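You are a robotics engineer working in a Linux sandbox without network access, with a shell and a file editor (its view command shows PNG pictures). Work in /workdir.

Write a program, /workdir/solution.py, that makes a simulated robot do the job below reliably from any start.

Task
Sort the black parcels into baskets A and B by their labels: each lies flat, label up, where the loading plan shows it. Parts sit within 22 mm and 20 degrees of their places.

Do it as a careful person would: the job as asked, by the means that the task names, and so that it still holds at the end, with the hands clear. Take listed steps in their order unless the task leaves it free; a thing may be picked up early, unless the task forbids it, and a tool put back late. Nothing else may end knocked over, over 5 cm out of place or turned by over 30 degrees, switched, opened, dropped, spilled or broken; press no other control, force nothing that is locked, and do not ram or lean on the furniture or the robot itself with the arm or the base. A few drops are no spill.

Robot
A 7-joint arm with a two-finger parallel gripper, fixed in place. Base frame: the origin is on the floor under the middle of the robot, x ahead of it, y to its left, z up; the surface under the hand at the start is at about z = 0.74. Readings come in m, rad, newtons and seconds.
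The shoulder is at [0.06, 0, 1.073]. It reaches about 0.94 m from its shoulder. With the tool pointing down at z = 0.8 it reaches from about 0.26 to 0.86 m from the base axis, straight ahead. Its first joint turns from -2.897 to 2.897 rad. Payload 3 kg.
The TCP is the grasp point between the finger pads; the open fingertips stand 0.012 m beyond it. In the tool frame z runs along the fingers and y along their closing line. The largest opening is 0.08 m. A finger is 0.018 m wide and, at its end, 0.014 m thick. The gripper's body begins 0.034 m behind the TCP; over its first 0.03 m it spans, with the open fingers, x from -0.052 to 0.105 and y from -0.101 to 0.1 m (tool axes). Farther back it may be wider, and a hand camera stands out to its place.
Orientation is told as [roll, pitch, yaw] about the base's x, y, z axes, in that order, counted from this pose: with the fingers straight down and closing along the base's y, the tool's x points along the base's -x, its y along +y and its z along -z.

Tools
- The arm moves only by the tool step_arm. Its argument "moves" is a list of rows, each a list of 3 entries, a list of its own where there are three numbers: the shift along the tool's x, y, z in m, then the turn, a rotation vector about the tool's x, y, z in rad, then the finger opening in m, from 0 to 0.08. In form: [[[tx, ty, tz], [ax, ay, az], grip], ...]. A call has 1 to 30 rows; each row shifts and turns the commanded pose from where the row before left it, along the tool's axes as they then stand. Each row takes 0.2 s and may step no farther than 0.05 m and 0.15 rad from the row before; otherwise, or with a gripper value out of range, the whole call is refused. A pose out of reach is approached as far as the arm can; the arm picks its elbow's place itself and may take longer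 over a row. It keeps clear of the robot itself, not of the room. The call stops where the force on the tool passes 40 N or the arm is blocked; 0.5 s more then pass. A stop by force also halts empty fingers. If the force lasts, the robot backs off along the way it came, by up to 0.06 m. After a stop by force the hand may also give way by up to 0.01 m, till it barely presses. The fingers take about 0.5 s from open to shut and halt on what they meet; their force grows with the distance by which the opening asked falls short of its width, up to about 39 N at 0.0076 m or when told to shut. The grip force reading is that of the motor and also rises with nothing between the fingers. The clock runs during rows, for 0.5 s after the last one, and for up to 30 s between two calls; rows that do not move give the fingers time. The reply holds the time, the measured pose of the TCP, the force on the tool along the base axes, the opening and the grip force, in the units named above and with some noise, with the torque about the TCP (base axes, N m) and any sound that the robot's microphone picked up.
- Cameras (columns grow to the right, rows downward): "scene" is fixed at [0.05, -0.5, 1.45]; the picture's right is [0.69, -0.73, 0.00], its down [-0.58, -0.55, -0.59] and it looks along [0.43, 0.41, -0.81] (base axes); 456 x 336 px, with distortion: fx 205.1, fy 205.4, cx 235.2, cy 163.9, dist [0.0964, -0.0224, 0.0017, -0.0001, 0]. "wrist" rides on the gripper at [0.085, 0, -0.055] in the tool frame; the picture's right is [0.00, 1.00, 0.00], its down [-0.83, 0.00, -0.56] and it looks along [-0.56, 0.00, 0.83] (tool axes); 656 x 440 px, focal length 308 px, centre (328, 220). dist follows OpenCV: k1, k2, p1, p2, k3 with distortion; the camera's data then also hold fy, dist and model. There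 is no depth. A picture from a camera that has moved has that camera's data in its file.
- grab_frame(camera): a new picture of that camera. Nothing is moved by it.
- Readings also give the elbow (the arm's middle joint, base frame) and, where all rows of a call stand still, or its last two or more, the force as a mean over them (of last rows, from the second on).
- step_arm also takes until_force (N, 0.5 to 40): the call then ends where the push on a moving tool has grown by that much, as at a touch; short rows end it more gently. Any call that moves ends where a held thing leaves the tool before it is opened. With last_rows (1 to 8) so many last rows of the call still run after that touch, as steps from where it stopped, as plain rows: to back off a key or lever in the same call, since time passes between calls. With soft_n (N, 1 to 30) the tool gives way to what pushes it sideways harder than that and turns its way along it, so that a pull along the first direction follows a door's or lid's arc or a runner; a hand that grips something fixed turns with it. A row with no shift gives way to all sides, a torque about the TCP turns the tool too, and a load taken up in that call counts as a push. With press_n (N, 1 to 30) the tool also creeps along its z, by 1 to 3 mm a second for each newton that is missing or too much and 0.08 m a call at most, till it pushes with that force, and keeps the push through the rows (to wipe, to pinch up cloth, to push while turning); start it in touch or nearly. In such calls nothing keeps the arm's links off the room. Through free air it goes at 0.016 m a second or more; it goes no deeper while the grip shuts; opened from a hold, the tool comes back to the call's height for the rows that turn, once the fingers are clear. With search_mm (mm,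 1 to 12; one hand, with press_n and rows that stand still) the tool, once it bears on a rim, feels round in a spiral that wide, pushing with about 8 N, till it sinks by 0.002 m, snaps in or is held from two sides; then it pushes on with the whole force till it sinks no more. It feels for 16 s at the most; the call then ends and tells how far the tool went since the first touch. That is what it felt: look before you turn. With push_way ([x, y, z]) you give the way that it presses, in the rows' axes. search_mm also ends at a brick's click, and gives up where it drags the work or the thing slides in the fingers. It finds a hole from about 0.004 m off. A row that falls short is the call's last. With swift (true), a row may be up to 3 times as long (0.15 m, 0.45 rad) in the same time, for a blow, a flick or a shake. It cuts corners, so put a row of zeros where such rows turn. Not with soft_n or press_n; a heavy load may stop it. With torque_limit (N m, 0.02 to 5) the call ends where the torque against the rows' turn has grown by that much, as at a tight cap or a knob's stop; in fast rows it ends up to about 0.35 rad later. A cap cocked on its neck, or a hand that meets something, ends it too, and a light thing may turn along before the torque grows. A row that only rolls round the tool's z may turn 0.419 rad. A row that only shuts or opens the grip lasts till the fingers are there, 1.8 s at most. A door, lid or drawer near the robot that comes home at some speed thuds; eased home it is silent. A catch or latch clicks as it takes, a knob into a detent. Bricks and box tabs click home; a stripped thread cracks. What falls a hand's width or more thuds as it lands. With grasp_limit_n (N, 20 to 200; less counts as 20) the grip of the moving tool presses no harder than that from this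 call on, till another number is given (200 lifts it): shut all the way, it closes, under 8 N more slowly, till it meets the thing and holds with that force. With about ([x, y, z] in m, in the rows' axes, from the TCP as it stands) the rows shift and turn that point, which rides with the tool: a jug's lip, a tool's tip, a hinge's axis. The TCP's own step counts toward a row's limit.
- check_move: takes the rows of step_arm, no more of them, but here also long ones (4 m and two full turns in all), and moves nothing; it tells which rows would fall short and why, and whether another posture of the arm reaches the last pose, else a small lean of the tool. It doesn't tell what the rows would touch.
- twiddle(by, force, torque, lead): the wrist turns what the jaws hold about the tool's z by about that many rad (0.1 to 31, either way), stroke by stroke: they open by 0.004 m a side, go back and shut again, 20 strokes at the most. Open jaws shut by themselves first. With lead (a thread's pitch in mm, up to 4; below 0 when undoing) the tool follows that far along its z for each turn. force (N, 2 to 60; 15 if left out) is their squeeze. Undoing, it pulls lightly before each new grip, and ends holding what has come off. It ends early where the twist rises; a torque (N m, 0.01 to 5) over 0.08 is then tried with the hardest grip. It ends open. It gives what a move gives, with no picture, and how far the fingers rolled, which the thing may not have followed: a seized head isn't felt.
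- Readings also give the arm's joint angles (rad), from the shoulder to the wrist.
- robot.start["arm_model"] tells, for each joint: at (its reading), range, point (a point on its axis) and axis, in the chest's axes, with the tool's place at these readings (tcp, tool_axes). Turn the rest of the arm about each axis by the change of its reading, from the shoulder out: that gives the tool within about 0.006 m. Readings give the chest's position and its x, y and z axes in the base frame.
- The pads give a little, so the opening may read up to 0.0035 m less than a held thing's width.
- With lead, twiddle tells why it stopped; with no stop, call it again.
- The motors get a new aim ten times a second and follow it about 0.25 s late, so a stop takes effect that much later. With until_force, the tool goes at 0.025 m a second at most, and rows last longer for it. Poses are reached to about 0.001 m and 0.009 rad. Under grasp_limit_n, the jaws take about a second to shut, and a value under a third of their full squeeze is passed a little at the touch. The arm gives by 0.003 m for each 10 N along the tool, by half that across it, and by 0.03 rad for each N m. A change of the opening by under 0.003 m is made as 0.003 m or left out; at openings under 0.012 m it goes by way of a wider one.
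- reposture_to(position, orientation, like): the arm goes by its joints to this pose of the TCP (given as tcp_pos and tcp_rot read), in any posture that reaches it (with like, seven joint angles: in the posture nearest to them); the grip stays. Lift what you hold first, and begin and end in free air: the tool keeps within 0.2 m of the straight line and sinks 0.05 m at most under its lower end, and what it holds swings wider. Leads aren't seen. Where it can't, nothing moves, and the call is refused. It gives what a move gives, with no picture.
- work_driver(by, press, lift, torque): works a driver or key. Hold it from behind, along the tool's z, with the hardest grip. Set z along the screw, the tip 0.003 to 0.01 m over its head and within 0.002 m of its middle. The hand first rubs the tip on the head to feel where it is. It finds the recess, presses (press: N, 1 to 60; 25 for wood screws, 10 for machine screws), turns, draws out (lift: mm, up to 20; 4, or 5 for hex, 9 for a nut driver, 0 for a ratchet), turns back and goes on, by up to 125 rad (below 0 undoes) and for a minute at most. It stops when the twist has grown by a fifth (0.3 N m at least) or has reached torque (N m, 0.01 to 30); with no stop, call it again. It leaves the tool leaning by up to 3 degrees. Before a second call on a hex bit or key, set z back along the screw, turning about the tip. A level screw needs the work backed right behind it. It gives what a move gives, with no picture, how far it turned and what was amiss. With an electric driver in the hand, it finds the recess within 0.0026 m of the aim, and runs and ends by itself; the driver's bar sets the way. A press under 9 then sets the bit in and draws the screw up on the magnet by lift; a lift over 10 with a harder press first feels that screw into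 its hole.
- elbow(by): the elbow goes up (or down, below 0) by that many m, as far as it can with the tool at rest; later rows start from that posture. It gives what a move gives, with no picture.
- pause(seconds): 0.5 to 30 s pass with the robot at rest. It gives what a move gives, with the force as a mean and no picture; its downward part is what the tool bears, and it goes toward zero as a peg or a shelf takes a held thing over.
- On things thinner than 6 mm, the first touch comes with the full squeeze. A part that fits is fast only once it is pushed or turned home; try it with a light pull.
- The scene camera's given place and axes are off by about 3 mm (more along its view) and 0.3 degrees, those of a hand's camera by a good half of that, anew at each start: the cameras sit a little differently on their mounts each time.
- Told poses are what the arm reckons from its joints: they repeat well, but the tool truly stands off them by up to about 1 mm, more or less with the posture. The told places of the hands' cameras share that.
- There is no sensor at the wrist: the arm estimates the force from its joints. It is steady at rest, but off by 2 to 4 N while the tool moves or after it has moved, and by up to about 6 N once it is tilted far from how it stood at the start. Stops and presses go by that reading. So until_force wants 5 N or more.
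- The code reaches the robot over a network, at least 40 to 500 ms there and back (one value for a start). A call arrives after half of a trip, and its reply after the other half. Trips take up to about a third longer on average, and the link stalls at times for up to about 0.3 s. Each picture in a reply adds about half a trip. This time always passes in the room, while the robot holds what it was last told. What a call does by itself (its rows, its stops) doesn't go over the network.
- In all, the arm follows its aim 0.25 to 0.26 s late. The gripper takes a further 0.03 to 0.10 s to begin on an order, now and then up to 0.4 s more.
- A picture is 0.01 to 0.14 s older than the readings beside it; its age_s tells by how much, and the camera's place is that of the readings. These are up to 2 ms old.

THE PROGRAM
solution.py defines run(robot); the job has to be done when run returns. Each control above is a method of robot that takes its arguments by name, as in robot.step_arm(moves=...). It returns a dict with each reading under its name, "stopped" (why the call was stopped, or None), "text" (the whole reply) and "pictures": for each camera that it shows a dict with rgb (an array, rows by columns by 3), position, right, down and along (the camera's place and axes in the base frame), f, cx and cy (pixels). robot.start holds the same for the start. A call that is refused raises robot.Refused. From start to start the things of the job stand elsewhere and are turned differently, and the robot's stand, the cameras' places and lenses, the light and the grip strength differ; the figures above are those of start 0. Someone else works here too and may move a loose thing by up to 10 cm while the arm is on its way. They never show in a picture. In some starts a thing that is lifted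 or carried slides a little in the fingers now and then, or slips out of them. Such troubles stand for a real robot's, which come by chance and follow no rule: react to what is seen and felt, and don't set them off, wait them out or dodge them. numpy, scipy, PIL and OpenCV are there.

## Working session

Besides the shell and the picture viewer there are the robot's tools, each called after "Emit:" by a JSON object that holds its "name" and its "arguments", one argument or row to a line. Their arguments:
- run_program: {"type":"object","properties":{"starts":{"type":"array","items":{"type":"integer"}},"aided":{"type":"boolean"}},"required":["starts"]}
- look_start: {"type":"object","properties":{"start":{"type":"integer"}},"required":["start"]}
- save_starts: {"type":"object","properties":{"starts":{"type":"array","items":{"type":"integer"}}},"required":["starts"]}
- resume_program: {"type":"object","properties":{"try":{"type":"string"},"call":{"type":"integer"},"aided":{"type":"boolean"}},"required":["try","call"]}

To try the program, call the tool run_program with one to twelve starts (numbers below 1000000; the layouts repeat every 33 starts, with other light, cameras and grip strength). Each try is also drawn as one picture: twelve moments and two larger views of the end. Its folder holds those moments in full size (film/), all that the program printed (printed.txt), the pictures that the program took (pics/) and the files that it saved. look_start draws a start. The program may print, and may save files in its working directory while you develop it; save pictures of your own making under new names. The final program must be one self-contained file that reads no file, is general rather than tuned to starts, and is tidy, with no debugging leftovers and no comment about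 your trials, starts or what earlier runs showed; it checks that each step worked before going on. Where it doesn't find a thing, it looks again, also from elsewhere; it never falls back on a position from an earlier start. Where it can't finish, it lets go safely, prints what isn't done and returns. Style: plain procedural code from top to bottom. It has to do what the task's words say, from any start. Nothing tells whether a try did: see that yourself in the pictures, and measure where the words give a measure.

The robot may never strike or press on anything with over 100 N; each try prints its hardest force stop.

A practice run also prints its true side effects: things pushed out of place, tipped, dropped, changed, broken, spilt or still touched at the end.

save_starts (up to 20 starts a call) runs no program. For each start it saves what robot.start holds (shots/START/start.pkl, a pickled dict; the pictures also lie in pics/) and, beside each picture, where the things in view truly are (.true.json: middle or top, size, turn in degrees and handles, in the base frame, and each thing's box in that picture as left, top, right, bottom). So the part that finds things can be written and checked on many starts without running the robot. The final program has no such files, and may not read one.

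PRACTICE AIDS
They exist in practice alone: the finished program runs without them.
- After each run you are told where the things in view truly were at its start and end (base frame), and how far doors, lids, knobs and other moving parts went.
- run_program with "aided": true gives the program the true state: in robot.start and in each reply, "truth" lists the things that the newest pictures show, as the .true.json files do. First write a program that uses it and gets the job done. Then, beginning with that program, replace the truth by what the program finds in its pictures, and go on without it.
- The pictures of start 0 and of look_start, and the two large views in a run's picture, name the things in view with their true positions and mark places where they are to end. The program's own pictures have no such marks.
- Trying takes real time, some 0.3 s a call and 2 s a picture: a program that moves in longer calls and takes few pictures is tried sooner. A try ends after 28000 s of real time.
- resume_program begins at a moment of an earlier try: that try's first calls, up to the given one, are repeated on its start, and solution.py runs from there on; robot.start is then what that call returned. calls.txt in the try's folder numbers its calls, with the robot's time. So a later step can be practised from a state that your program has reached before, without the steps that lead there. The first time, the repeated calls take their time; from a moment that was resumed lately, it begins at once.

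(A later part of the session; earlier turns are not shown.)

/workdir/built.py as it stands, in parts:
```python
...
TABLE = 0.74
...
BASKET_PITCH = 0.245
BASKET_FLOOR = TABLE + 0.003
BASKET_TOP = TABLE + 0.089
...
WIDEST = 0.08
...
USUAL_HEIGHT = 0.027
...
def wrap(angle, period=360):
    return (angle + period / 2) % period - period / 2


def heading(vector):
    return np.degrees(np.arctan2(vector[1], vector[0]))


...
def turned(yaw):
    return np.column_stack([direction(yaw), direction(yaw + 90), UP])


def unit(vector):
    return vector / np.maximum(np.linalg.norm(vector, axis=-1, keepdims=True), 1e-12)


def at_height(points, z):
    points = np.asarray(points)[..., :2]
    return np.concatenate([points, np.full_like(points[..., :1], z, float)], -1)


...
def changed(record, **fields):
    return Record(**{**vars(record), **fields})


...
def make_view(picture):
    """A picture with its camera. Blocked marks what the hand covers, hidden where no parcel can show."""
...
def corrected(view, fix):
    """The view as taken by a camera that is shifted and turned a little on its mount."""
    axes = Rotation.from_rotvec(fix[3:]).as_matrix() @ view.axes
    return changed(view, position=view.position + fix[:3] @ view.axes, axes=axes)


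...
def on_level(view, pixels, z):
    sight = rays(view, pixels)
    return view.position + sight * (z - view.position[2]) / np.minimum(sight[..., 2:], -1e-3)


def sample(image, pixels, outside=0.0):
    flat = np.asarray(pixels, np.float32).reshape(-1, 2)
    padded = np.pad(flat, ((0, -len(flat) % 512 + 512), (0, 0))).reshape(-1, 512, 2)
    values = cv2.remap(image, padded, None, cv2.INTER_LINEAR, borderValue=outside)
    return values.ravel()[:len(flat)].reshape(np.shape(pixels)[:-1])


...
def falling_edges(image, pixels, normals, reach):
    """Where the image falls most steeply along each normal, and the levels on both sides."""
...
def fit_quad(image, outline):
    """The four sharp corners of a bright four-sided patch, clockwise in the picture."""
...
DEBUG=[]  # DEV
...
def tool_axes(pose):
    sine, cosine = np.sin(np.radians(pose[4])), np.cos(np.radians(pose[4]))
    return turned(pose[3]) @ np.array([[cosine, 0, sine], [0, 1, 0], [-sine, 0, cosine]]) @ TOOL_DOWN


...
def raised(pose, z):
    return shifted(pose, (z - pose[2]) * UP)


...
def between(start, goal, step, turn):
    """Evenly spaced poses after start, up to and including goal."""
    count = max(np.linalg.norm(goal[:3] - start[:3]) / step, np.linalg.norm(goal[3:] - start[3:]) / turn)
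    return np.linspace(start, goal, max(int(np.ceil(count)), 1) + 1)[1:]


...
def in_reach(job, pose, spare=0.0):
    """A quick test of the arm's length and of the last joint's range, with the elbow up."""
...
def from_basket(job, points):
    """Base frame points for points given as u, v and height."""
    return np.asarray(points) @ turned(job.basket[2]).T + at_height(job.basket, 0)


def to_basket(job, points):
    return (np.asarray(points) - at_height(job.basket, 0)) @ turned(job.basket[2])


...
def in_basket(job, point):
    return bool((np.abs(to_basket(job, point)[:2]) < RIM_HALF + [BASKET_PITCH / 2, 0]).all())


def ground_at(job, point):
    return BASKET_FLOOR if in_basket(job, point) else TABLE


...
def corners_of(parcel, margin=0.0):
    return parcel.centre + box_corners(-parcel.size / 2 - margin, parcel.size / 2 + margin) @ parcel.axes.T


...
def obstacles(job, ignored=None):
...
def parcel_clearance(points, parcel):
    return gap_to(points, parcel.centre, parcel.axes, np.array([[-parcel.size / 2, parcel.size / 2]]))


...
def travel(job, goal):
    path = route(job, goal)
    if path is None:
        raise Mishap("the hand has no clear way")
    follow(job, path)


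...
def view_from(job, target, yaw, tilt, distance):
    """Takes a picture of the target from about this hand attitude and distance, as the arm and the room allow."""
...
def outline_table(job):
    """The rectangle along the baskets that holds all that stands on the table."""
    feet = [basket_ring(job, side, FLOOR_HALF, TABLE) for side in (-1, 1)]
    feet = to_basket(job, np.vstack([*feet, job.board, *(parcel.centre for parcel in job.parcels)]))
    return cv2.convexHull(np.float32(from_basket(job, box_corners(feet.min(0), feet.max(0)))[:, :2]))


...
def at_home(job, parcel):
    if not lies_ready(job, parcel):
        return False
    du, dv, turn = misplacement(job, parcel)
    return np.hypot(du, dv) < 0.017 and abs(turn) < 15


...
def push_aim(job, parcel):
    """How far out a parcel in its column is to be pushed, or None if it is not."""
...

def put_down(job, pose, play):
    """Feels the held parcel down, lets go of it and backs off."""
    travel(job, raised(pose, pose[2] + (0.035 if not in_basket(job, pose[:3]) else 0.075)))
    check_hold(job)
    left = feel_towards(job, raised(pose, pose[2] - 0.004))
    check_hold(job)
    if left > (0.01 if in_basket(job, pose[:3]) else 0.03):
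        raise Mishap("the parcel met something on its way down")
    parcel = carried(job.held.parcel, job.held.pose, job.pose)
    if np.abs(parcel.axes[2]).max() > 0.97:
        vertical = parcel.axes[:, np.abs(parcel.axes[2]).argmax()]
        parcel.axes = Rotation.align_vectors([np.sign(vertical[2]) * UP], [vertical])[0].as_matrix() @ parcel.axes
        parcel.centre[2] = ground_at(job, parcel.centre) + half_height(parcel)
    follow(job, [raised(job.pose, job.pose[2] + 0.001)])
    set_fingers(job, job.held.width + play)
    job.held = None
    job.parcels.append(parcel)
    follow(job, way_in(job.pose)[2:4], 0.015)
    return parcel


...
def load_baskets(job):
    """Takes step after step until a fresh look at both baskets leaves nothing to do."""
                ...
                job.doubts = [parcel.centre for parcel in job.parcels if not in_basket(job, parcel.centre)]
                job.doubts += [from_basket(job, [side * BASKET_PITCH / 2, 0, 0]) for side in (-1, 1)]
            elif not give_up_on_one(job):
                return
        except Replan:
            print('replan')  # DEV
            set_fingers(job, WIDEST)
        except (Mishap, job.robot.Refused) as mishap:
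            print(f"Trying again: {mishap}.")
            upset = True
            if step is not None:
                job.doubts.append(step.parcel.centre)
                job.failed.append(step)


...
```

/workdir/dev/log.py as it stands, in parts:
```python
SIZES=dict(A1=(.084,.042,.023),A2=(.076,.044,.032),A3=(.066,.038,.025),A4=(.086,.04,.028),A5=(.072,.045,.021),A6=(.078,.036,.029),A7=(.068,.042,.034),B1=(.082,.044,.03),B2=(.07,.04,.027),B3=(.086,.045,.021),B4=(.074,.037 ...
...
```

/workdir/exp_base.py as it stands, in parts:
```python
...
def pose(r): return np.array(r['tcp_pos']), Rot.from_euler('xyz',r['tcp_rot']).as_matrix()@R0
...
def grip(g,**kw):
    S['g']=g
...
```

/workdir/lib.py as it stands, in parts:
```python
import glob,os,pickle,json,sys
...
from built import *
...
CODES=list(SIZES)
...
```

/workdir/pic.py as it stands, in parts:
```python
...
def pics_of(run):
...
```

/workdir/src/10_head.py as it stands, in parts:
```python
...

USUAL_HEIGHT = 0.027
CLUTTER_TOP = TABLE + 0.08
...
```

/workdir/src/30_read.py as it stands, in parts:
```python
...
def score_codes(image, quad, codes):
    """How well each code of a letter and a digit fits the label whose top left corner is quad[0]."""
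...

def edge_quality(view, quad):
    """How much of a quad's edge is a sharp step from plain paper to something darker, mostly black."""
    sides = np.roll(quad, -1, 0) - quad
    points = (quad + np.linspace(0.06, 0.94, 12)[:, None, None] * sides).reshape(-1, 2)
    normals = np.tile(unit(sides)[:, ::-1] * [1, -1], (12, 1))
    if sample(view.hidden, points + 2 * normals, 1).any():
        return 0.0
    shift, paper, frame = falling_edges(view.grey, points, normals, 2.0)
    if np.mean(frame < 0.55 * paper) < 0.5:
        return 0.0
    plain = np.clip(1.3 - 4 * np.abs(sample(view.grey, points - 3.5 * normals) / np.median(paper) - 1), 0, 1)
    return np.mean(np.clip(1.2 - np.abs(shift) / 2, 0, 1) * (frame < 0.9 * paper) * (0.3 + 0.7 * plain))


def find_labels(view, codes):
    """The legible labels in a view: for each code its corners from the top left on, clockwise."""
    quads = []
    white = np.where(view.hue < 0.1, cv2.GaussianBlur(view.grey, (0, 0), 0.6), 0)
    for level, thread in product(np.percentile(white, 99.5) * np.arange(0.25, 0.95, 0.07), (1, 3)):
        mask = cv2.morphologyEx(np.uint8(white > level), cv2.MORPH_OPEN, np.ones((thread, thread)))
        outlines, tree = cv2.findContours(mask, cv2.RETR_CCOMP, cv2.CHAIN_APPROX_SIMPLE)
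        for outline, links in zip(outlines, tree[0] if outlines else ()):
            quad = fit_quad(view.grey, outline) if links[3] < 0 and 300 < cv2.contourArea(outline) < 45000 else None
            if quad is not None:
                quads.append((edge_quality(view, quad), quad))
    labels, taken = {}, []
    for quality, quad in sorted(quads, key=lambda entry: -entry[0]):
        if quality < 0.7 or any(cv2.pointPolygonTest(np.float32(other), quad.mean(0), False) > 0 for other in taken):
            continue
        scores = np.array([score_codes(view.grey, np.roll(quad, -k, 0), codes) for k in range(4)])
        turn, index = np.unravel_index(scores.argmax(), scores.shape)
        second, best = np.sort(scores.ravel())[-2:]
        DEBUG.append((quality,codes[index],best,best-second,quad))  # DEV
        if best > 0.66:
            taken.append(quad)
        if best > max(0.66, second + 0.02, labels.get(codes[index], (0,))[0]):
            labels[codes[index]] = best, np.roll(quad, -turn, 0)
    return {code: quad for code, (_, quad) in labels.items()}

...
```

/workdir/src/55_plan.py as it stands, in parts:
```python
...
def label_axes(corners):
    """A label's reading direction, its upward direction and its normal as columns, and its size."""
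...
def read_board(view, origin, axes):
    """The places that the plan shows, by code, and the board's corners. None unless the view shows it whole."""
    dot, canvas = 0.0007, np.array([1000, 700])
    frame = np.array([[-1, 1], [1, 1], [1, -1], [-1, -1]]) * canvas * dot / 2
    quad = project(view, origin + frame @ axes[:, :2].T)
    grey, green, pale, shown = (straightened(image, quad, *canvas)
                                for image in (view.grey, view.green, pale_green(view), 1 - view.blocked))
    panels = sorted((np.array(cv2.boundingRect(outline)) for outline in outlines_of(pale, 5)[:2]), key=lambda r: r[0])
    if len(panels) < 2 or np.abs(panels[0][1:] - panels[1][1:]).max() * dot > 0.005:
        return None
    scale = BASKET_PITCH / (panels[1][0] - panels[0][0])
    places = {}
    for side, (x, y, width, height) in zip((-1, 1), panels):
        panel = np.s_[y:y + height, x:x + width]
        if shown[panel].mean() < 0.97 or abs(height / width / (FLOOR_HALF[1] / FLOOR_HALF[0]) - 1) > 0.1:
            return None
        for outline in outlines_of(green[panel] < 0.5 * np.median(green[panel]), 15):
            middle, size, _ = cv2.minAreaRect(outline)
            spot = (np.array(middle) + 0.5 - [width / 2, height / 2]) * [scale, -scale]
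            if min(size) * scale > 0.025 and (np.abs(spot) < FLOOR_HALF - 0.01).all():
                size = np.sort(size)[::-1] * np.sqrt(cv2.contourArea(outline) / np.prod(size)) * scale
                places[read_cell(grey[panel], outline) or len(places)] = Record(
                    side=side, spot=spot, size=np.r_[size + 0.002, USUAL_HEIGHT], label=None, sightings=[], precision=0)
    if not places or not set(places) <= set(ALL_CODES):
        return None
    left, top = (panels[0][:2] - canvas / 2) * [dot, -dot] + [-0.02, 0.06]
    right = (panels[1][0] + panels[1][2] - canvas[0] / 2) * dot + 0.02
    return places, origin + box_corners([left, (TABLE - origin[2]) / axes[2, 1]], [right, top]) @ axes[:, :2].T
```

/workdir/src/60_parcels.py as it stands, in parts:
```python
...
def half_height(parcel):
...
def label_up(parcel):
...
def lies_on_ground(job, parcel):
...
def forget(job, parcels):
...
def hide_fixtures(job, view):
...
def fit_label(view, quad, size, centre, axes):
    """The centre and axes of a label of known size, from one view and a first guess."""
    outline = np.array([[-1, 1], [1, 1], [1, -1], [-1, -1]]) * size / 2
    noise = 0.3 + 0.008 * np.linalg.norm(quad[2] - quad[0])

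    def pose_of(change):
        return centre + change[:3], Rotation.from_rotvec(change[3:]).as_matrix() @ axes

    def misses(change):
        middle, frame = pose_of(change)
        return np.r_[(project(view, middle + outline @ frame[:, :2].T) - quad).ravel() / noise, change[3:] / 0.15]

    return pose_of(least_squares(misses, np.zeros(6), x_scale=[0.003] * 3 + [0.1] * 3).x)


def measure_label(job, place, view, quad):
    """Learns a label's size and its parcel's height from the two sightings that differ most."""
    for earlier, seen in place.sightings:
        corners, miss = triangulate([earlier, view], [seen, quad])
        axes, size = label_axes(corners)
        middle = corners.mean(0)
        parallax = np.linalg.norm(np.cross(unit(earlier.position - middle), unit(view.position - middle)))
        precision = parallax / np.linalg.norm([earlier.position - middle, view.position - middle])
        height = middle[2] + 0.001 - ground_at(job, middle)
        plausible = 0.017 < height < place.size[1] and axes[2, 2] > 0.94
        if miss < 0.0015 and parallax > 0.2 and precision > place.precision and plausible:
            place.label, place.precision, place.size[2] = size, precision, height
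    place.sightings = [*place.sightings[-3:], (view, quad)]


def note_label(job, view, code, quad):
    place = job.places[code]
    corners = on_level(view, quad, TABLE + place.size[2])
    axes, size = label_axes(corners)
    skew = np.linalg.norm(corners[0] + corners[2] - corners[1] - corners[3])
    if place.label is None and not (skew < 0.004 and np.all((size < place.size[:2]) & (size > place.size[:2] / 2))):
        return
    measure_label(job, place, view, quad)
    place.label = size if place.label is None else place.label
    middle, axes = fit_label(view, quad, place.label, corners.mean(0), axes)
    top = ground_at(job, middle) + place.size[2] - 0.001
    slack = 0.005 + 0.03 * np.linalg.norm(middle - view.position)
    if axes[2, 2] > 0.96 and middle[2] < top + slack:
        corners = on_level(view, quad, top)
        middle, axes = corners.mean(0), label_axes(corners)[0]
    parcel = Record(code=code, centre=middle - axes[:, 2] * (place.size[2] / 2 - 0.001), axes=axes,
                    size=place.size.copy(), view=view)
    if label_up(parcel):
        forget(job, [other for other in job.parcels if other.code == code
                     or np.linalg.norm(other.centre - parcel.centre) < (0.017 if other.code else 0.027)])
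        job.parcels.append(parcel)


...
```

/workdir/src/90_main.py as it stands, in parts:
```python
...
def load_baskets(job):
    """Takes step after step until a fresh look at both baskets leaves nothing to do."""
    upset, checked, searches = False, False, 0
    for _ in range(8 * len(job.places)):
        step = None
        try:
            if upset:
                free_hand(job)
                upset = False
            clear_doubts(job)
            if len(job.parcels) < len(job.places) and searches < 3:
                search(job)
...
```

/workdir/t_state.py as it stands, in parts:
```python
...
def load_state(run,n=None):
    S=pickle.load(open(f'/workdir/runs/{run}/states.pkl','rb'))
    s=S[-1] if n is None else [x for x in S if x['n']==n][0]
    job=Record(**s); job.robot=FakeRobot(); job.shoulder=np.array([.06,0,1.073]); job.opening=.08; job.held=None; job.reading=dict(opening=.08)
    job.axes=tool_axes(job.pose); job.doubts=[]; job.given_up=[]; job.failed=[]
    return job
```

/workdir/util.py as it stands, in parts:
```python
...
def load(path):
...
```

```bash
cd /workdir && cp -r src src_bak1 && python3 - <<'EOF'
import re
def sub(f,a,b,n=1):
    s=open(f).read(); assert s.count(a)>=1,(f,a); open(f,'w').write(s.replace(a,b) if n==0 else s.replace(a,b,n))
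sub('src/30_read.py','''    for quality, quad in sorted(quads, key=lambda entry: -entry[0]):
''','''    for quality, quad in sorted(quads, key=lambda entry: -entry[0] - 0.4 * np.log1p(cv2.contourArea(np.float32(entry[1])))):
''')
sub('src/60_parcels.py','''    """Learns a label's size and its parcel's height from the two sightings that differ most."""''','''    """Learns a label's size and its parcel's height from all pairs of sightings, by how much they differ."""''')
sub('src/60_parcels.py','''        plausible = 0.017 < height < place.size[1] and axes[2, 2] > 0.94
        if miss < 0.0015 and parallax > 0.2 and precision > place.precision and plausible:
            place.label, place.precision, place.size[2] = size, precision, height
''','''        if miss < 0.0015 and parallax > 0.2 and 0.017 < height < place.size[1] and axes[2, 2] > 0.98:
            place.measures = np.vstack([place.measures, [*size, height, precision ** 2]])
            usual = np.quantile(place.measures, 0.5, axis=0, weights=place.measures[:, 3], method="inverted_cdf")
            place.label, place.size[2] = usual[:2], usual[2]
''')
sub('src/55_plan.py','''size=np.r_[size + 0.002, USUAL_HEIGHT], label=None, sightings=[], precision=0)''','''size=np.r_[size + 0.002, USUAL_HEIGHT], label=None, sightings=[],
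                    measures=np.zeros((0, 4)))''')
sub('src/60_parcels.py','''    if label_up(parcel):
        forget(job, [other for other in job.parcels if other.code == code''','''    if label_up(parcel) and parcel.centre[2] - half_height(parcel) > ground_at(job, middle) - slack:
        forget(job, [other for other in job.parcels if other.code == code''')
EOF
cat > t_lab3.py <<'EOF'
# replays label sightings of a run through note_label and lists those that are not flat
from t_state import *
from pic import pics_of
import multiprocessing as mp
LAB=dict(A1=(55,28.3),A2=(55,30),A3=(48,25.7),A4=(55,27),A5=(52.5,30),A6=(55,24),A7=(49.5,28.5),B1=(55,30),B2=(51,27),B3=(55,29.5),B4=(54,25),B5=(48,28),B6=(55,29))
def work(run):
    cv2.setNumThreads(1)
    job=load_state(run); out=[]
    for c,p in job.places.items(): p.label=np.array(LAB[c])/1e3; p.size[2]=SIZES[c][2]; p.measures=np.zeros((0,4))
    for c,f in pics_of(run).items():
        if c<20 or 'scene' in f or c>900: continue
        v=corrected(make_view(load(f)),job.camera_fix); hide_fixtures(job,v)
        for code,q in find_labels(v,CODES).items():
            z=TABLE+SIZES[code][2]-.001; C=on_level(v,q,z)
            if in_basket(job,C.mean(0)): C=on_level(v,q,z+.003)
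            s=label_axes(C)[1]*1e3/LAB[code]
            job.parcels=[]; job.places[code].sightings=[]; note_label(job,v,code,q)
            out.append((run,c,f,code,s,q,None if not job.parcels else (lies_on_ground(job,job.parcels[0]),job.parcels[0].axes[2,2].round(2))))
    return out
if __name__=='__main__':
    with mp.Pool(2) as p: R=sum(p.map(work,sys.argv[1:]),[])
    bad=[r for r in R if abs(r[4][0]/r[4][1]-1)>.1 or r[4].min()<.9 or r[6] is None or not r[6][0]]
    print(len(R),len(bad))
    for r in bad: print(r[0],r[1],r[2].split('/')[-1],r[3],r[4].round(2),r[5].mean(0).round(),r[6])
EOF
time python3 t_lab3.py 012_start0 012_start1 012_start10 012_start4 012_start5 012_start7
```

```text
1462 27
012_start0 365 412_wrist.png A1 [0.69 0.92] [531. 286.] (np.True_, np.float64(1.0))
012_start0 507 560_wrist.png A3 [0.2  1.04] [331. 145.] None
012_start0 733 793_wrist.png A7 [0.99 0.98] [547.  49.] None
012_start0 733 793_wrist.png B1 [0.58 0.82] [560. 275.] None
012_start0 781 842_wrist.png A4 [0.71 1.01] [584. 120.] None
012_start1 447 495_wrist.png B1 [0.76 0.99] [203. 169.] None
012_start1 459 508_wrist.png A1 [0.94 1.05] [360. 312.] (np.True_, np.float64(1.0))
012_start10 679 734_wrist.png B3 [0.83 1.02] [ 89. 327.] (np.True_, np.float64(1.0))
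012_start10 723 780_wrist.png A1 [1.01 0.84] [258. 390.] (np.True_, np.float64(1.0))
012_start10 733 790_wrist.png A4 [0.71 1.01] [303. 375.] (np.False_, np.float64(0.95))
012_start10 748 805_wrist.png A4 [0.71 1.01] [302. 375.] (np.False_, np.float64(0.95))
012_start10 772 830_wrist.png A4 [0.71 1.01] [302. 374.] (np.False_, np.float64(0.96))
012_start10 784 842_wrist.png A4 [0.71 1.01] [305. 375.] (np.False_, np.float64(0.95))
012_start10 820 879_wrist.png A4 [0.71 1.01] [305. 375.] (np.False_, np.float64(0.95))
012_start10 826 885_wrist.png A6 [0.82 1.02] [585.  95.] (np.True_, np.float64(1.0))
012_start10 826 885_wrist.png A4 [0.71 1.  ] [570. 176.] None
012_start4 43 055_wrist.png A1 [0.8  1.01] [424. 336.] None
012_start4 564 621_wrist.png B6 [1.04 1.01] [ 47. 253.] (np.False_, np.float64(0.99))
012_start5 473 522_wrist.png A3 [0.2  1.04] [330. 147.] None
012_start5 699 756_wrist.png A4 [0.71 1.  ] [581. 107.] None
012_start7 417 466_wrist.png B1 [0.86 0.97] [136. 282.] (np.True_, np.float64(1.0))
012_start7 421 470_wrist.png B1 [0.76 0.99] [109. 299.] None
012_start7 533 587_wrist.png A4 [0.71 1.  ] [287. 375.] (np.False_, np.float64(0.96))
012_start7 548 602_wrist.png A4 [0.7  1.01] [290. 375.] (np.False_, np.float64(0.95))
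012_start7 570 625_wrist.png A4 [0.7 1. ] [288. 373.] (np.False_, np.float64(0.95))
012_start7 582 637_wrist.png A4 [0.7 1. ] [288. 373.] None
012_start7 720 780_wrist.png A3 [0.19 1.04] [326. 142.] None
real	1m27.205s
user	2m36.190s
sys	0m0.643s
```

```bash
cd /workdir && python3 - <<'EOF'
from t_state import *
ims=[]
for run,f,c in (('012_start10','790',(303,375)),('012_start7','587',(287,375)),('012_start0','842',(584,120)),('012_start4','621',(47,253)),('012_start0','412',(531,286)),('012_start10','734',(89,327))):
    job=load_state(run); p=load(f'runs/{run}/pics/{f}_wrist.png'); v=corrected(make_view(p),job.camera_fix); hide_fixtures(job,v)
    im=np.array(p['rgb']).copy(); im[v.hidden>0]=im[v.hidden>0]*np.array([1,.5,.5])
    im=np.pad(im,((70,70),(70,70),(0,0)))[c[1]:c[1]+140,c[0]:c[0]+140]; im=cv2.resize(im,None,fx=3,fy=3)
    for code,q in find_labels(v,CODES).items(): cv2.polylines(im,[np.int32((q-np.array(c)+70.5)*3)],True,(255,255,0),1)
    ims.append(im)
cv2.imwrite('v/a.png',np.vstack([np.hstack(ims[:3]),np.hstack(ims[3:])])[...,::-1])
EOF
```

```text
(no output)
```

View /workdir/v/a.png

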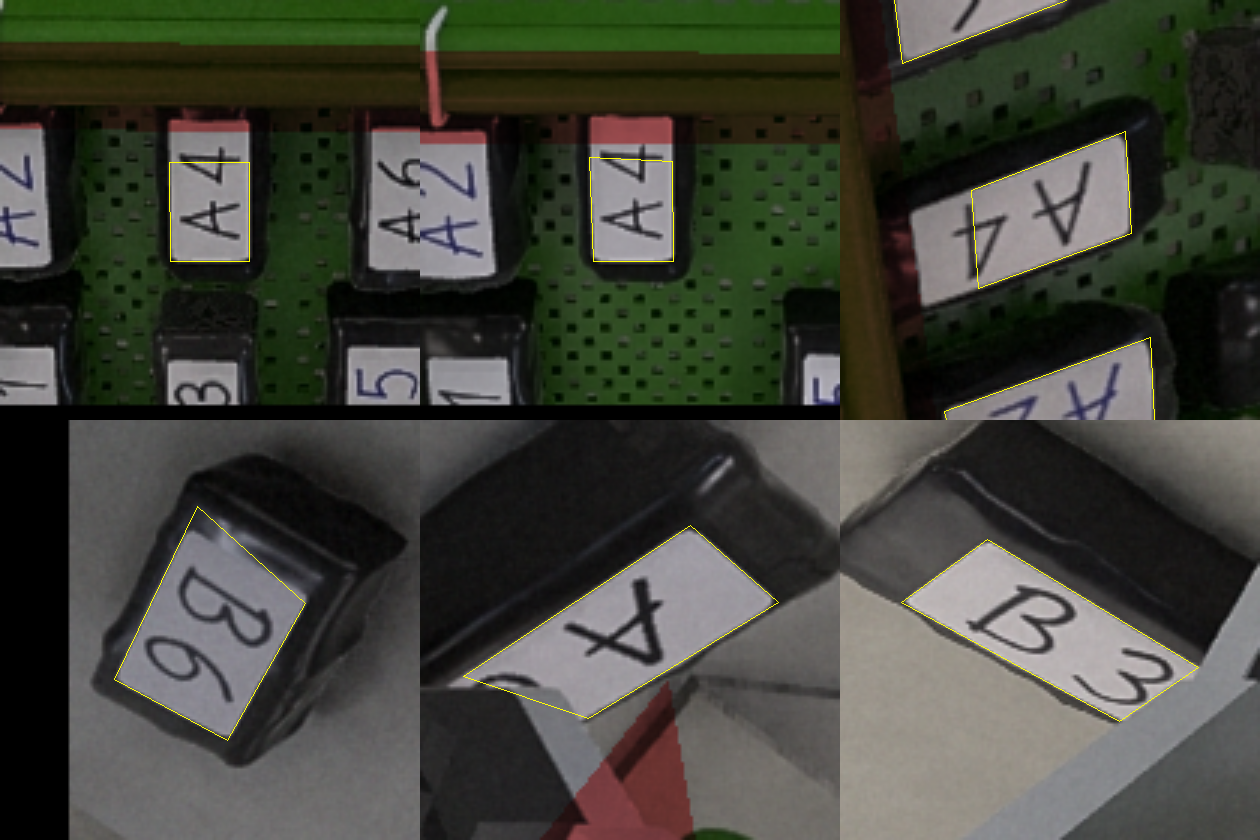

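```bash
cd /workdir && python3 - <<'EOF'
def sub(f,a,b,n=1):
    s=open(f).read(); assert s.count(a)>=1,(f,a); open(f,'w').write(s.replace(a,b) if n==0 else s.replace(a,b,n))
sub('src/60_parcels.py','''    """The centre and axes of a label of known size, from one view and a first guess."""''','''    """The centre and axes of a label of known size, from one view and a first guess, and the misfit."""''')
sub('src/60_parcels.py','''    return pose_of(least_squares(misses, np.zeros(6), x_scale=[0.003] * 3 + [0.1] * 3).x)
''','''    fit = least_squares(misses, np.zeros(6), x_scale=[0.003] * 3 + [0.1] * 3)
    return *pose_of(fit.x), np.linalg.norm(fit.fun[:8])
''')
sub('src/60_parcels.py','''    middle, axes = fit_label(view, quad, place.label, corners.mean(0), axes)
''','''    middle, axes, misfit = fit_label(view, quad, place.label, corners.mean(0), axes)
    DEBUG.append(misfit)  # DEV
''')
sub('src/80_act.py','middle, axes = fit_label(','middle, axes, _ = fit_label(')
sub('t_lab3.py','job.parcels[0].axes[2,2].round(2))))','job.parcels[0].axes[2,2].round(2)),round(DEBUG[-1],1)))')
sub('t_lab3.py','r[5].mean(0).round(),r[6])','r[5].mean(0).round(),r[6],r[7])\n    G=[r[7] for r in R if not any(r is b for b in bad)]; print(np.percentile(G,[50,90,97,99,99.7,100]))')
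EOF
time python3 t_lab3.py 012_start0 012_start1 012_start10 012_start4 012_start5 012_start7 | sed 's/np.float64//; s/np.//' | cut -c5-
```

```text
 27
start0 365 412_wrist.png A1 [0.69 0.92] [531. 286.] (True_, (1.0)) 8.0
start0 507 560_wrist.png A3 [0.2  1.04] [331. 145.] None 15.9
start0 733 793_wrist.png A7 [0.99 0.98] [547.  49.] None 1.1
start0 733 793_wrist.png B1 [0.58 0.82] [560. 275.] None 11.6
start0 781 842_wrist.png A4 [0.71 1.01] [584. 120.] None 1.7
start1 447 495_wrist.png B1 [0.76 0.99] [203. 169.] None 4.8
start1 459 508_wrist.png A1 [0.94 1.05] [360. 312.] (True_, (1.0)) 0.6
start10 679 734_wrist.png B3 [0.83 1.02] [ 89. 327.] (True_, (1.0)) 0.9
start10 723 780_wrist.png A1 [1.01 0.84] [258. 390.] (True_, (1.0)) 0.9
start10 733 790_wrist.png A4 [0.71 1.01] [303. 375.] (False_, (0.95)) 1.6
start10 748 805_wrist.png A4 [0.71 1.01] [302. 375.] (False_, (0.95)) 1.2
start10 772 830_wrist.png A4 [0.71 1.01] [302. 374.] (False_, (0.96)) 1.8
start10 784 842_wrist.png A4 [0.71 1.01] [305. 375.] (False_, (0.95)) 1.4
start10 820 879_wrist.png A4 [0.71 1.01] [305. 375.] (False_, (0.95)) 1.1
start10 826 885_wrist.png A6 [0.82 1.02] [585.  95.] (True_, (1.0)) 3.3
start10 826 885_wrist.png A4 [0.71 1.  ] [570. 176.] None 1.5
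start4 43 055_wrist.png A1 [0.8  1.01] [424. 336.] None 1.3
start4 564 621_wrist.png B6 [1.04 1.01] [ 47. 253.] (False_, (0.99)) 5.9
start5 473 522_wrist.png A3 [0.2  1.04] [330. 147.] None 16.1
start5 699 756_wrist.png A4 [0.71 1.  ] [581. 107.] None 1.7
start7 417 466_wrist.png B1 [0.86 0.97] [136. 282.] (True_, (1.0)) 2.5
start7 421 470_wrist.png B1 [0.76 0.99] [109. 299.] None 10.9
start7 533 587_wrist.png A4 [0.71 1.  ] [287. 375.] (False_, (0.96)) 1.6
start7 548 602_wrist.png A4 [0.7  1.01] [290. 375.] (False_, (0.95)) 2.0
start7 570 625_wrist.png A4 [0.7 1. ] [288. 373.] (False_, (0.95)) 1.0
start7 582 637_wrist.png A4 [0.7 1. ] [288. 373.] None 1.4
start7 720 780_wrist.png A3 [0.19 1.04] [326. 142.] None 16.1
    0.6    0.8    1.2    3.5792 5.3   ]
real	1m17.284s
user	2m24.117s
sys	0m0.306s
```

```bash
cd /workdir && python3 - <<'EOF'
s=open('src/30_read.py').read()
i=s.index('def edge_quality')
s=s[:i]+'''def edge_of(quad):
    """Points along a quad's sides and their outward normals."""
    sides = np.roll(quad, -1, 0) - quad
    points = (quad + np.linspace(0.06, 0.94, 12)[:, None, None] * sides).reshape(-1, 2)
    return points, np.tile(unit(sides)[:, ::-1] * [1, -1], (12, 1))


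def edge_quality(view, quad):
    """How much of a quad's edge is a sharp step from plain paper to something darker, mostly black."""
    points, normals = edge_of(quad)
    shift, paper, frame = falling_edges(view.grey, points, normals, 2.0)
    if np.mean(frame < 0.55 * paper) < 0.5:
        return 0.0
    plain = np.clip(1.3 - 4 * np.abs(sample(view.grey, points - 3.5 * normals) / np.median(paper) - 1), 0, 1)
    return np.mean(np.clip(1.2 - np.abs(shift) / 2, 0, 1) * (frame < 0.9 * paper) * (0.3 + 0.7 * plain))


def white_quads(view):
    """The four-sided white patches with dark surroundings, the largest and sharpest first."""
    found = []
    white = np.where(view.hue < 0.1, cv2.GaussianBlur(view.grey, (0, 0), 0.6), 0)
    for level, thread in product(np.percentile(white, 99.5) * np.arange(0.25, 0.95, 0.07), (1, 3)):
        mask = cv2.morphologyEx(np.uint8(white > level), cv2.MORPH_OPEN, np.ones((thread, thread)))
        outlines, tree = cv2.findContours(mask, cv2.RETR_CCOMP, cv2.CHAIN_APPROX_SIMPLE)
        for outline, links in zip(outlines, tree[0] if outlines else ()):
            area = cv2.contourArea(outline)
            quad = fit_quad(view.grey, outline) if links[3] < 0 and 300 < area < 45000 else None
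            quality = 0 if quad is None or sample(view.hidden, quad, 1).all() else edge_quality(view, quad)
            if quality > 0.7:
                found.append((quality + 0.4 * np.log(area), quad))
    return [quad for _, quad in sorted(found, key=lambda entry: -entry[0])]


def find_labels(view, codes):
    """The labels that a view shows whole and legibly: for each code its corners from the top left on, clockwise."""
    labels, taken = {}, []
    for quad in white_quads(view):
        if any(cv2.pointPolygonTest(np.float32(other), quad.mean(0), False) > 0 for other in taken):
            continue
        scores = np.array([score_codes(view.grey, np.roll(quad, -k, 0), codes) for k in range(4)])
        turn, index = np.unravel_index(scores.argmax(), scores.shape)
        second, best = np.sort(scores.ravel())[-2:]
        points, normals = edge_of(quad)
        whole = not sample(view.hidden, points + 2 * normals, 1).any()
        if best > 0.66:
            taken.append(quad)
        if whole and best > max(0.66, second + 0.02, labels.get(codes[index], (0,))[0]):
            labels[codes[index]] = best, np.roll(quad, -turn, 0)
    return {code: quad for code, (_, quad) in labels.items()}

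DEBUG=[]  # DEV
'''
open('src/30_read.py','w').write(s)
def sub(f,a,b,n=1):
    s=open(f).read(); assert s.count(a)>=1,(f,a); open(f,'w').write(s.replace(a,b) if n==0 else s.replace(a,b,n))
sub('src/60_parcels.py','''    if label_up(parcel) and parcel.centre[2] - half_height(parcel) > ground_at(job, middle) - slack:''','''    if misfit < 3 and label_up(parcel) and parcel.centre[2] - half_height(parcel) > ground_at(job, middle) - slack:''')
EOF
time python3 t_lab3.py 012_start0 012_start1 012_start10 012_start4 012_start5 012_start7 | sed 's/np.float64//; s/np.//' 
```

```text
1447 19
012_start0 365 412_wrist.png A1 [0.69 0.92] [531. 286.] None 8.0
012_start0 507 560_wrist.png A3 [0.2  1.04] [331. 145.] None 15.9
012_start0 733 793_wrist.png A7 [0.99 0.98] [547.  49.] None 1.2
012_start0 784 845_wrist.png A3 [1.02 0.94] [458. 385.] None 4.6
012_start1 175 206_wrist.png B2 [1.   1.02] [437. 393.] None 3.3
012_start1 459 508_wrist.png A1 [0.94 1.05] [360. 312.] (True_, (1.0)) 0.5
012_start10 679 734_wrist.png B3 [0.83 1.02] [ 89. 327.] (True_, (1.0)) 0.9
012_start10 723 780_wrist.png A1 [1.02 0.83] [257. 390.] (True_, (1.0)) 0.3
012_start10 762 820_wrist.png A1 [1.02 0.94] [256. 391.] None 3.8
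012_start4 43 055_wrist.png A1 [0.8  1.01] [424. 336.] None 1.3
012_start4 479 532_wrist.png B2 [1.   1.03] [620. 197.] None 3.7
012_start4 564 621_wrist.png B6 [1.14 1.  ] [ 48. 251.] (True_, (1.0)) 1.2
012_start4 655 714_wrist.png A5 [1.01 0.94] [438. 356.] None 6.5
012_start4 664 724_wrist.png B5 [1.01 0.93] [270. 386.] None 4.3
012_start5 161 189_wrist.png B2 [1.03 1.01] [401. 406.] None 6.0
012_start5 473 522_wrist.png A3 [0.2  1.04] [330. 147.] None 16.2
012_start7 417 466_wrist.png B1 [0.86 0.97] [136. 282.] (True_, (1.0)) 2.5
012_start7 421 470_wrist.png B1 [0.76 0.99] [109. 299.] None 10.9
012_start7 720 780_wrist.png A3 [0.19 1.04] [326. 142.] None 16.1
[0.3    0.6    0.8    1.2    1.7438 2.8   ]
real	1m41.966s
user	3m10.502s
sys	0m0.265s
```

```bash
cd /workdir && cat > t_rand.py <<'EOF'
# dry run of the whole loading loop on random layouts, with perfect sight and no physics
from t_state import *
import time, io, contextlib, multiprocessing as mp
from collections import Counter
B=built
RUNS=['011_start10','011_start2','011_start3','011_start6','012_start0','012_start1','012_start4','012_start5','012_start7']
def first(run):
    S=pickle.load(open(f'runs/{run}/states.pkl','rb')); return load_state(run,S[0]['n'])
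BASE=[first(r) for r in RUNS]
SPOTS={c:[] for c in CODES}
for j in BASE:
    for p in j.parcels:
        uv=to_basket(j,p.centre)[:2]
        if abs(uv[0])<.6 and -.2<uv[1]<.4: SPOTS[p.code or ('A3' if uv[0]>0 else 'B4')].append(uv)
def mk(job,code,uv,yaw,state='up'):
    size=np.array(SIZES[code]); R=turned(job.basket[2]+yaw)
    R=R@dict(up=np.eye(3),down=np.diag([1,-1,-1.]),side=Rotation.from_euler('x',90,degrees=True).as_matrix(),end=Rotation.from_euler('y',90,degrees=True).as_matrix())[state]
    p=Record(code=code if state=='up' else None,true=code,centre=from_basket(job,[*uv,0.]),axes=R,size=size,view=None)
    p.centre[2]=ground_at(job,p.centre)+half_height(p); return p
def layout(seed,wild):
    rng=np.random.default_rng(seed); job=first(RUNS[seed%len(RUNS)]); job.parcels=[]
    for c in CODES: job.places[c].size=np.array(SIZES[c])
    for c in rng.permutation(CODES):
        for k in range(500):
            uv=SPOTS[c][rng.integers(len(SPOTS[c]))]+rng.uniform(-1,1,2)*(.025+k*.0003)
            st='down' if c in('A3','B4') else 'up'
            if wild and rng.random()<.25: st=rng.choice(['down','side','end'])
            p=mk(job,str(c),uv,rng.uniform(-180,180),st)
            if np.linalg.norm(p.centre[:2])<.93 and uv[1]>-.16 and uv[0]<.51 and parcel_clearance(obstacles(job),p)>(.004 if wild else .012) and not in_basket(job,p.centre): break
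        job.parcels.append(p)
    job.table=outline_table(job); return job
def move(job,path,step=.04,**k):
    for a,b in zip([job.pose,*path],path):
        job.rows+=len(between(a,b,step,7))+1
        if not in_reach(job,b): job.reading['stopped']='reach'; return False
    job.pose=np.array(path[-1]); job.axes=tool_axes(job.pose); job.reading['stopped']=None; return True
def feel_towards(job,pose):
    who=sys._getframe(1).f_code.co_name
    left={'put_down':.004,'drag':.008}.get(who,0)
    move(job,[raised(pose,pose[2]+left)]); job.reading['stopped']='touch' if left else None; return left
def set_fingers(job,o):
    job.opening=o; f=sys._getframe(1)
    job.reading['opening']=f.f_locals['grip'].width if f.f_code.co_name=='pick_up' and o==0 else o
def note_view(job,view):
    for p in job.parcels:
        if label_up(p): p.view=view; p.code=p.true
def look_again(job,p):
    set_fingers(job,WIDEST)
    if in_basket(job,p.centre): v=B.view_from(job, from_basket(job, [np.sign(to_basket(job,p.centre)[0]) * BASKET_PITCH / 2, 0, BASKET_FLOOR]), job.pose[3], 22, 0.3)
    else: v=B.view_from(job,p.centre,job.pose[3],25,.24)
    note_view(job,v)
def push(job,step):
    p=step.parcel; pl=job.places[p.code]; B.travel(job,raised(step.poses[0],BASKET_TOP+.005))
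    p.centre=from_basket(job,[to_basket(job,p.centre)[0],np.sign(pl.v)*push_aim(job,p),p.centre[2]])
def dev_step(job,step):
    if step is None: return
    p=step.parcel; name=step.action.__name__
    if name=='carry' and step.grip.turn: name='turn'
    job.log.append(name); uv=lambda q:(to_basket(job,q[:3])*1e3).round()
    if name!='push': print(name,p.true,uv(p.centre),round(wrap(heading(p.axes[:,0])-job.basket[2])),'r',np.linalg.norm(p.centre[:2]).round(2),'|',[(*uv(q).astype(int).tolist(),round(wrap(q[3]-job.basket[2])),round(q[4])) for q in step.poses])
for n,f in dict(move=move,feel_towards=feel_towards,set_fingers=set_fingers,note_view=note_view,look_again=look_again,push=push,dev_step=dev_step,
    take_view=lambda j:object(),refit_dark_parcel=lambda *a:True,check_load=lambda j:None,inspect=lambda *a,**k:None,search=lambda *a,**k:None,check_all=lambda *a,**k:None).items(): setattr(B,n,f)
def simulate(job):
    job.log=[]; job.rows=0; job.left=[]; out=io.StringIO(); t=time.time()
    with contextlib.redirect_stdout(out): B.load_baskets(job)
    left=[(p.true,(to_basket(job,p.centre)[:2]*1e3).round().tolist(),round(wrap(heading(p.axes[:,0])-job.basket[2])),round(float(np.linalg.norm(p.centre[:2])),2),p.axes[2].round(1).tolist()) for p in job.parcels if not at_home(job,p)]
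    c=Counter(job.log); c['mishap']=out.getvalue().count('Trying again')
    return left,{k:v for k,v in c.items() if v and k not in('push',)},round(time.time()-t),out.getvalue()
def one(a):
    cv2.setNumThreads(1); r=simulate(layout(*a)); print(a[0],RUNS[a[0]%len(RUNS)][4:],*r[:3],flush=True); return r
def draw(job,f='v/a.png'):
    im=np.full((700,1400,3),255,np.uint8); px=lambda P:np.int32((to_basket(job,P)[...,:2]*[1000,-1000]+[700,450]))
    J=changed(job,parcels=[])
    for q in px(obstacles(J)): cv2.circle(im,tuple(q),1,(0,140,0),-1)
    for p in job.parcels:
        cv2.polylines(im,[cv2.convexHull(px(corners_of(p)))],True,(0,0,0),2); cv2.putText(im,p.code or getattr(p,'true','?').lower(),tuple(px(p.centre)+[-12,5]),0,.55,(0,0,255),1)
    cv2.polylines(im,[px(at_height(job.table[:,0].astype(float),0))],True,(255,0,0),1)
    for r in (.8,.86): cv2.circle(im,tuple(px(np.zeros(3))),int(r*1000),(200,200,200),1)
    cv2.imwrite(f,im)
if __name__=='__main__':
    wild=sys.argv[1]=='w'
    if len(sys.argv)==3:
        job=layout(int(sys.argv[2]),wild); draw(job); r=simulate(job); print(r[3],*r[:3]); draw(job,'v/b.png')
    else:
        with mp.Pool(2) as p: R=p.map(one,[(s,wild) for s in range(int(sys.argv[2]),int(sys.argv[3]))],1)
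        print('failed',sum(bool(r[0]) for r in R),'of',len(R))
EOF
OMP_NUM_THREADS=1 timeout 560 python3 t_rand.py n 0 24
```

```text
0 start10 [('A3', [307.0, -0.0], 131, 0.6, [0.0, 0.0, -1.0]), ('A5', [452.0, -70.0], 173, 0.61, [0.0, 0.0, 1.0]), ('A6', [-308.0, 193.0], 68, 0.83, [0.0, 0.0, 1.0]), ('B6', [311.0, -72.0], 9, 0.53, [0.0, 0.0, 1.0]), ('A1', [442.0, 253.0], 140, 0.88, [0.0, 0.0, 1.0]), ('B4', [-375.0, -75.0], -138, 0.65, [0.0, 0.0, -1.0])] {'stow': 7, 'carry': 91} 93
1 start2 [('A3', [375.0, -25.0], 96, 0.66, [0.0, 0.0, -1.0])] {'stow': 12, 'carry': 80, 'turn': 2, 'drag': 1} 107
3 start6 [('A6', [-318.0, 167.0], 71, 0.8, [0.0, 0.0, 1.0]), ('A4', [-429.0, 131.0], -81, 0.84, [0.0, 0.0, 1.0]), ('A2', [-75.0, 27.0], 0, 0.56, [0.0, 0.0, 1.0])] {'stow': 89, 'turn': 4, 'carry': 3, 'drag': 1} 61
4 start0 [] {'stow': 13, 'turn': 4, 'carry': 3, 'drag': 1} 14
2 start3 [('B3', [318.0, 115.0], -142, 0.71, [0.0, 0.0, 1.0]), ('B6', [305.0, -109.0], 65, 0.52, [0.0, 0.0, 1.0]), ('A6', [-301.0, 167.0], -1, 0.72, [0.0, 0.0, 1.0]), ('A4', [-430.0, 137.0], 8, 0.75, [0.0, 0.0, 1.0]), ('A5', [421.0, -112.0], 73, 0.6, [0.0, 0.0, 1.0]), ('A2', [-287.0, -34.0], 96, 0.53, [0.0, 0.0, 1.0]), ('A3', [425.0, 25.0], -36, 0.69, [0.0, 0.0, -1.0])] {'stow': 6, 'carry': 90, 'turn': 2} 113
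5 start1 [('A4', [-380.0, 335.0], 64, 0.92, [0.0, 0.0, 1.0])] {'stow': 12, 'carry': 4, 'turn': 4, 'drag': 2} 23
7 start5 [] {'stow': 13, 'carry': 4, 'turn': 4, 'drag': 1} 14
6 start4 [] {'stow': 13, 'turn': 4, 'carry': 3, 'drag': 3} 18
8 start7 [('A4', [-502.0, 73.0], -88, 0.81, [0.0, 0.0, 1.0]), ('B6', [318.0, -67.0], 79, 0.57, [0.0, 0.0, 1.0]), ('B4', [-400.0, -75.0], 22, 0.63, [0.0, 0.0, -1.0])] {'stow': 10, 'turn': 2, 'carry': 84} 79
9 start10 [('A3', [368.0, 52.0], 74, 0.67, [0.0, 0.0, -1.0]), ('B3', [456.0, 37.0], 102, 0.7, [0.0, 0.0, 1.0]), ('B1', [-545.0, -106.0], 38, 0.76, [0.0, 0.0, 1.0]), ('B5', [-336.0, 83.0], -158, 0.75, [0.0, 0.0, 1.0]), ('A4', [-508.0, 125.0], 102, 0.89, [0.0, 0.0, 1.0]), ('A6', [-390.0, 213.0], 95, 0.89, [0.0, 0.0, 1.0]), ('B6', [332.0, -77.0], 34, 0.54, [0.0, 0.0, 1.0]), ('A5', [470.0, -147.0], 80, 0.57, [0.0, 0.0, 1.0]), ('A2', [-329.0, -44.0], 79, 0.64, [0.0, 0.0, 1.0]), ('B4', [-425.0, -150.0], -102, 0.64, [0.0, 0.0, -1.0])] {'stow': 3, 'carry': 98} 108
11 start3 [] {'stow': 13, 'carry': 4, 'turn': 4, 'drag': 1} 12
10 start2 [('A5', [496.0, -63.0], -124, 0.72, [0.0, 0.0, 1.0]), ('B6', [308.0, -116.0], -90, 0.55, [0.0, 0.0, 1.0]), ('A6', [-253.0, 247.0], 99, 0.77, [0.0, 0.0, 1.0]), ('A1', [455.0, 247.0], 48, 0.92, [0.0, 0.0, 1.0]), ('A3', [375.0, 50.0], 98, 0.71, [-0.0, -0.0, -1.0])] {'stow': 7, 'carry': 89, 'turn': 2, 'mishap': 1} 91
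12 start6 [('A5', [501.0, -74.0], 154, 0.57, [0.0, 0.0, 1.0]), ('B3', [293.0, 145.0], 161, 0.67, [0.0, 0.0, 1.0]), ('B4', [-410.0, 44.0], -157, 0.76, [0.0, 0.0, -1.0]), ('B1', [-458.0, -83.0], -33, 0.71, [0.0, 0.0, 1.0]), ('A6', [-328.0, 302.0], 58, 0.92, [0.0, 0.0, 1.0]), ('A1', [433.0, 95.0], 95, 0.67, [0.0, 0.0, 1.0]), ('B5', [-338.0, 125.0], -131, 0.77, [0.0, 0.0, 1.0]), ('A4', [-451.0, 188.0], 82, 0.89, [0.0, 0.0, 1.0]), ('A3', [306.0, 18.0], 21, 0.55, [0.0, 0.0, -1.0]), ('B6', [360.0, -101.0], -100, 0.46, [0.0, 0.0, 1.0]), ('B2', [-280.0, -131.0], 108, 0.54, [0.0, 0.0, 1.0]), ('A2', [-75.0, 27.0], 0, 0.56, [0.0, 0.0, 1.0])] {'stow': 103} 51
14 start1 [] {'stow': 13, 'turn': 4, 'carry': 6} 13
13 start0 [('B6', [330.0, -114.0], 105, 0.56, [0.0, 0.0, 1.0]), ('A3', [375.0, 50.0], -38, 0.71, [0.0, 0.0, -1.0])] {'stow': 11, 'carry': 82, 'turn': 2} 70
15 start4 [('A3', [333.0, 38.0], 62, 0.6, [0.0, 0.0, -1.0]), ('B3', [307.0, 145.0], -106, 0.69, [0.0, 0.0, 1.0]), ('B4', [-400.0, -50.0], -81, 0.65, [0.0, 0.0, -1.0])] {'stow': 10, 'carry': 85} 71
16 start5 [('B6', [313.0, -133.0], 111, 0.54, [0.0, 0.0, 1.0]), ('A3', [375.0, 25.0], 107, 0.7, [0.0, 0.0, -1.0])] {'stow': 10, 'carry': 85, 'turn': 1, 'mishap': 1} 73
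18 start10 [('A6', [-239.0, 263.0], 39, 0.87, [0.0, 0.0, 1.0])] {'stow': 12, 'carry': 4, 'turn': 4} 16
```

```bash
cd /workdir && sed -i 's/for _ in range(8 \* len(job.places)):/for _ in range(STEPS_PER_PARCEL * len(job.places)):/' src/90_main.py && sed -i 's/^USUAL_HEIGHT = 0.027/STEPS_PER_PARCEL = 8\nUSUAL_HEIGHT = 0.027/' src/10_head.py && sed -i 's/^B=built/B=built; B.STEPS_PER_PARCEL=4/' t_rand.py && export OMP_NUM_THREADS=1; (python3 t_rand.py n 9 | head -8; python3 t_rand.py n 12 | head -5) > v/1.txt & (python3 t_rand.py n 1 | sed -n 12,22p;  python3 t_rand.py n 15 | sed -n 8,16p) > v/2.txt; wait; cat v/1.txt; echo; cat v/2.txt
```

```text
stow A7 [332. 175. 757.] 152 r 0.77 | [(332, 175, 758, -28, 0), (-170, -27, 761, -180, 0)]
stow A1 [483. 172. 752.] 33 r 0.83 | [(483, 172, 756, -147, 0), (-170, 26, 759, -180, 0)]
carry B2 [-335. -152.  754.] 96 r 0.57 | [(-335, -152, 759, -174, 18), (-425, -150, 759, -174, 18)]
stow B2 [-425. -150.  754.] 96 r 0.64 | [(-425, -150, 756, 96, 0), (171, 27, 759, 0, 0)]
carry B4 [-454.   -8.  753.] -132 r 0.75 | [(-454, -8, 756, 48, 0), (-425, -150, 756, 78, 0)]
carry B4 [-425. -150.  753.] -102 r 0.64 | [(-425, -150, 756, 78, 0), (-425, -150, 756, 78, 0)]
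carry B4 [-425. -150.  753.] -102 r 0.64 | [(-425, -150, 756, 78, 0), (-425, -150, 756, 78, 0)]
carry B4 [-425. -150.  753.] -102 r 0.64 | [(-425, -150, 756, 78, 0), (-425, -150, 756, 78, 0)]
stow A7 [367. 261. 757.] -179 r 0.8 | [(367, 261, 758, 1, 0), (-170, -27, 761, -180, 0)]
stow A2 [-322.  -46.  756.] -30 r 0.63 | [(-331, -41, 756, -30, 0), (-85, 27, 759, 0, 0)]
stow A2 [-75.  27. 759.] 0 r 0.56 | [(-75, 27, 759, 0, 0), (-75, 27, 759, 0, 0)]
stow A2 [-75.  27. 759.] 0 r 0.56 | [(-75, 27, 759, 0, 0), (-75, 27, 759, 0, 0)]
stow A2 [-75.  27. 759.] 0 r 0.56 | [(-75, 27, 759, 0, 0), (-75, 27, 759, 0, 0)]

turn B4 [-380.   50.  753.] -17 r 0.63 | [(-400, 56, 759, 163, 45), (-421, -4, 798, 133, -45)]
turn B4 [-425.   -0.  777.] 90 r 0.61 | [(-429, 4, 798, -47, -45), (-420, -20, 759, -77, 45)]
stow B4 [-425.   -0.  753.] 103 r 0.61 | [(-425, 0, 756, 103, 0), (170, 27, 759, 0, 0)]
carry A6 [-306.  131.  754.] 44 r 0.67 | [(-314, 124, 759, -136, 35), (-382, 68, 759, -136, 35)]
stow A6 [-375.   75.  754.] 44 r 0.65 | [(-375, 75, 756, 44, 0), (-75, -26, 759, 0, 0)]
carry B6 [349. -75. 752.] 81 r 0.61 | [(352, -55, 756, 81, 0), (378, -55, 756, 81, 0)]
stow B6 [375. -75. 752.] 81 r 0.62 | [(375, -75, 756, 81, 0), (170, -26, 759, 0, 0)]
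drag A3 [269.  45. 752.] 66 r 0.65 | [(273, 45, 779, 0, 17), (343, 45, 779, 0, 17)]
carry A3 [339.  45. 752.] 66 r 0.69 | [(339, 45, 756, 156, 0), (375, -25, 756, -174, 0)]
carry A3 [375. -25. 752.] 96 r 0.66 | [(375, -25, 756, 96, 0), (375, -25, 756, 96, 0)]
carry A3 [375. -25. 752.] 96 r 0.66 | [(375, -25, 756, 96, 0), (375, -25, 756, 96, 0)]
stow A6 [-309.  174.  754.] 101 r 0.77 | [(-309, 174, 756, 101, 0), (-75, -26, 759, 0, 0)]
stow A4 [-402.  115.  754.] 159 r 0.77 | [(-402, 115, 756, 159, 0), (-75, 27, 759, 0, 0)]
stow B2 [-500. -125.  754.] -97 r 0.68 | [(-500, -125, 756, -97, 0), (170, 27, 759, 0, 0)]
stow B6 [364. -57. 752.] -15 r 0.53 | [(364, -57, 756, -15, 0), (170, -26, 759, 0, 0)]
carry B5 [-281.   55.  756.] 81 r 0.66 | [(-281, 55, 759, 171, 35), (-375, -125, 759, 171, 35)]
stow B5 [-375. -125.  756.] 81 r 0.58 | [(-375, -125, 756, -99, 0), (75, -27, 759, -180, 0)]
carry B4 [-452.   12.  753.] -51 r 0.73 | [(-452, 12, 756, 129, 0), (-400, -50, 756, 99, 0)]
carry B4 [-400.  -50.  753.] -81 r 0.65 | [(-400, -50, 756, 99, 0), (-400, -50, 756, 99, 0)]
carry B4 [-400.  -50.  753.] -81 r 0.65 | [(-400, -50, 756, 99, 0), (-400, -50, 756, 99, 0)]
```

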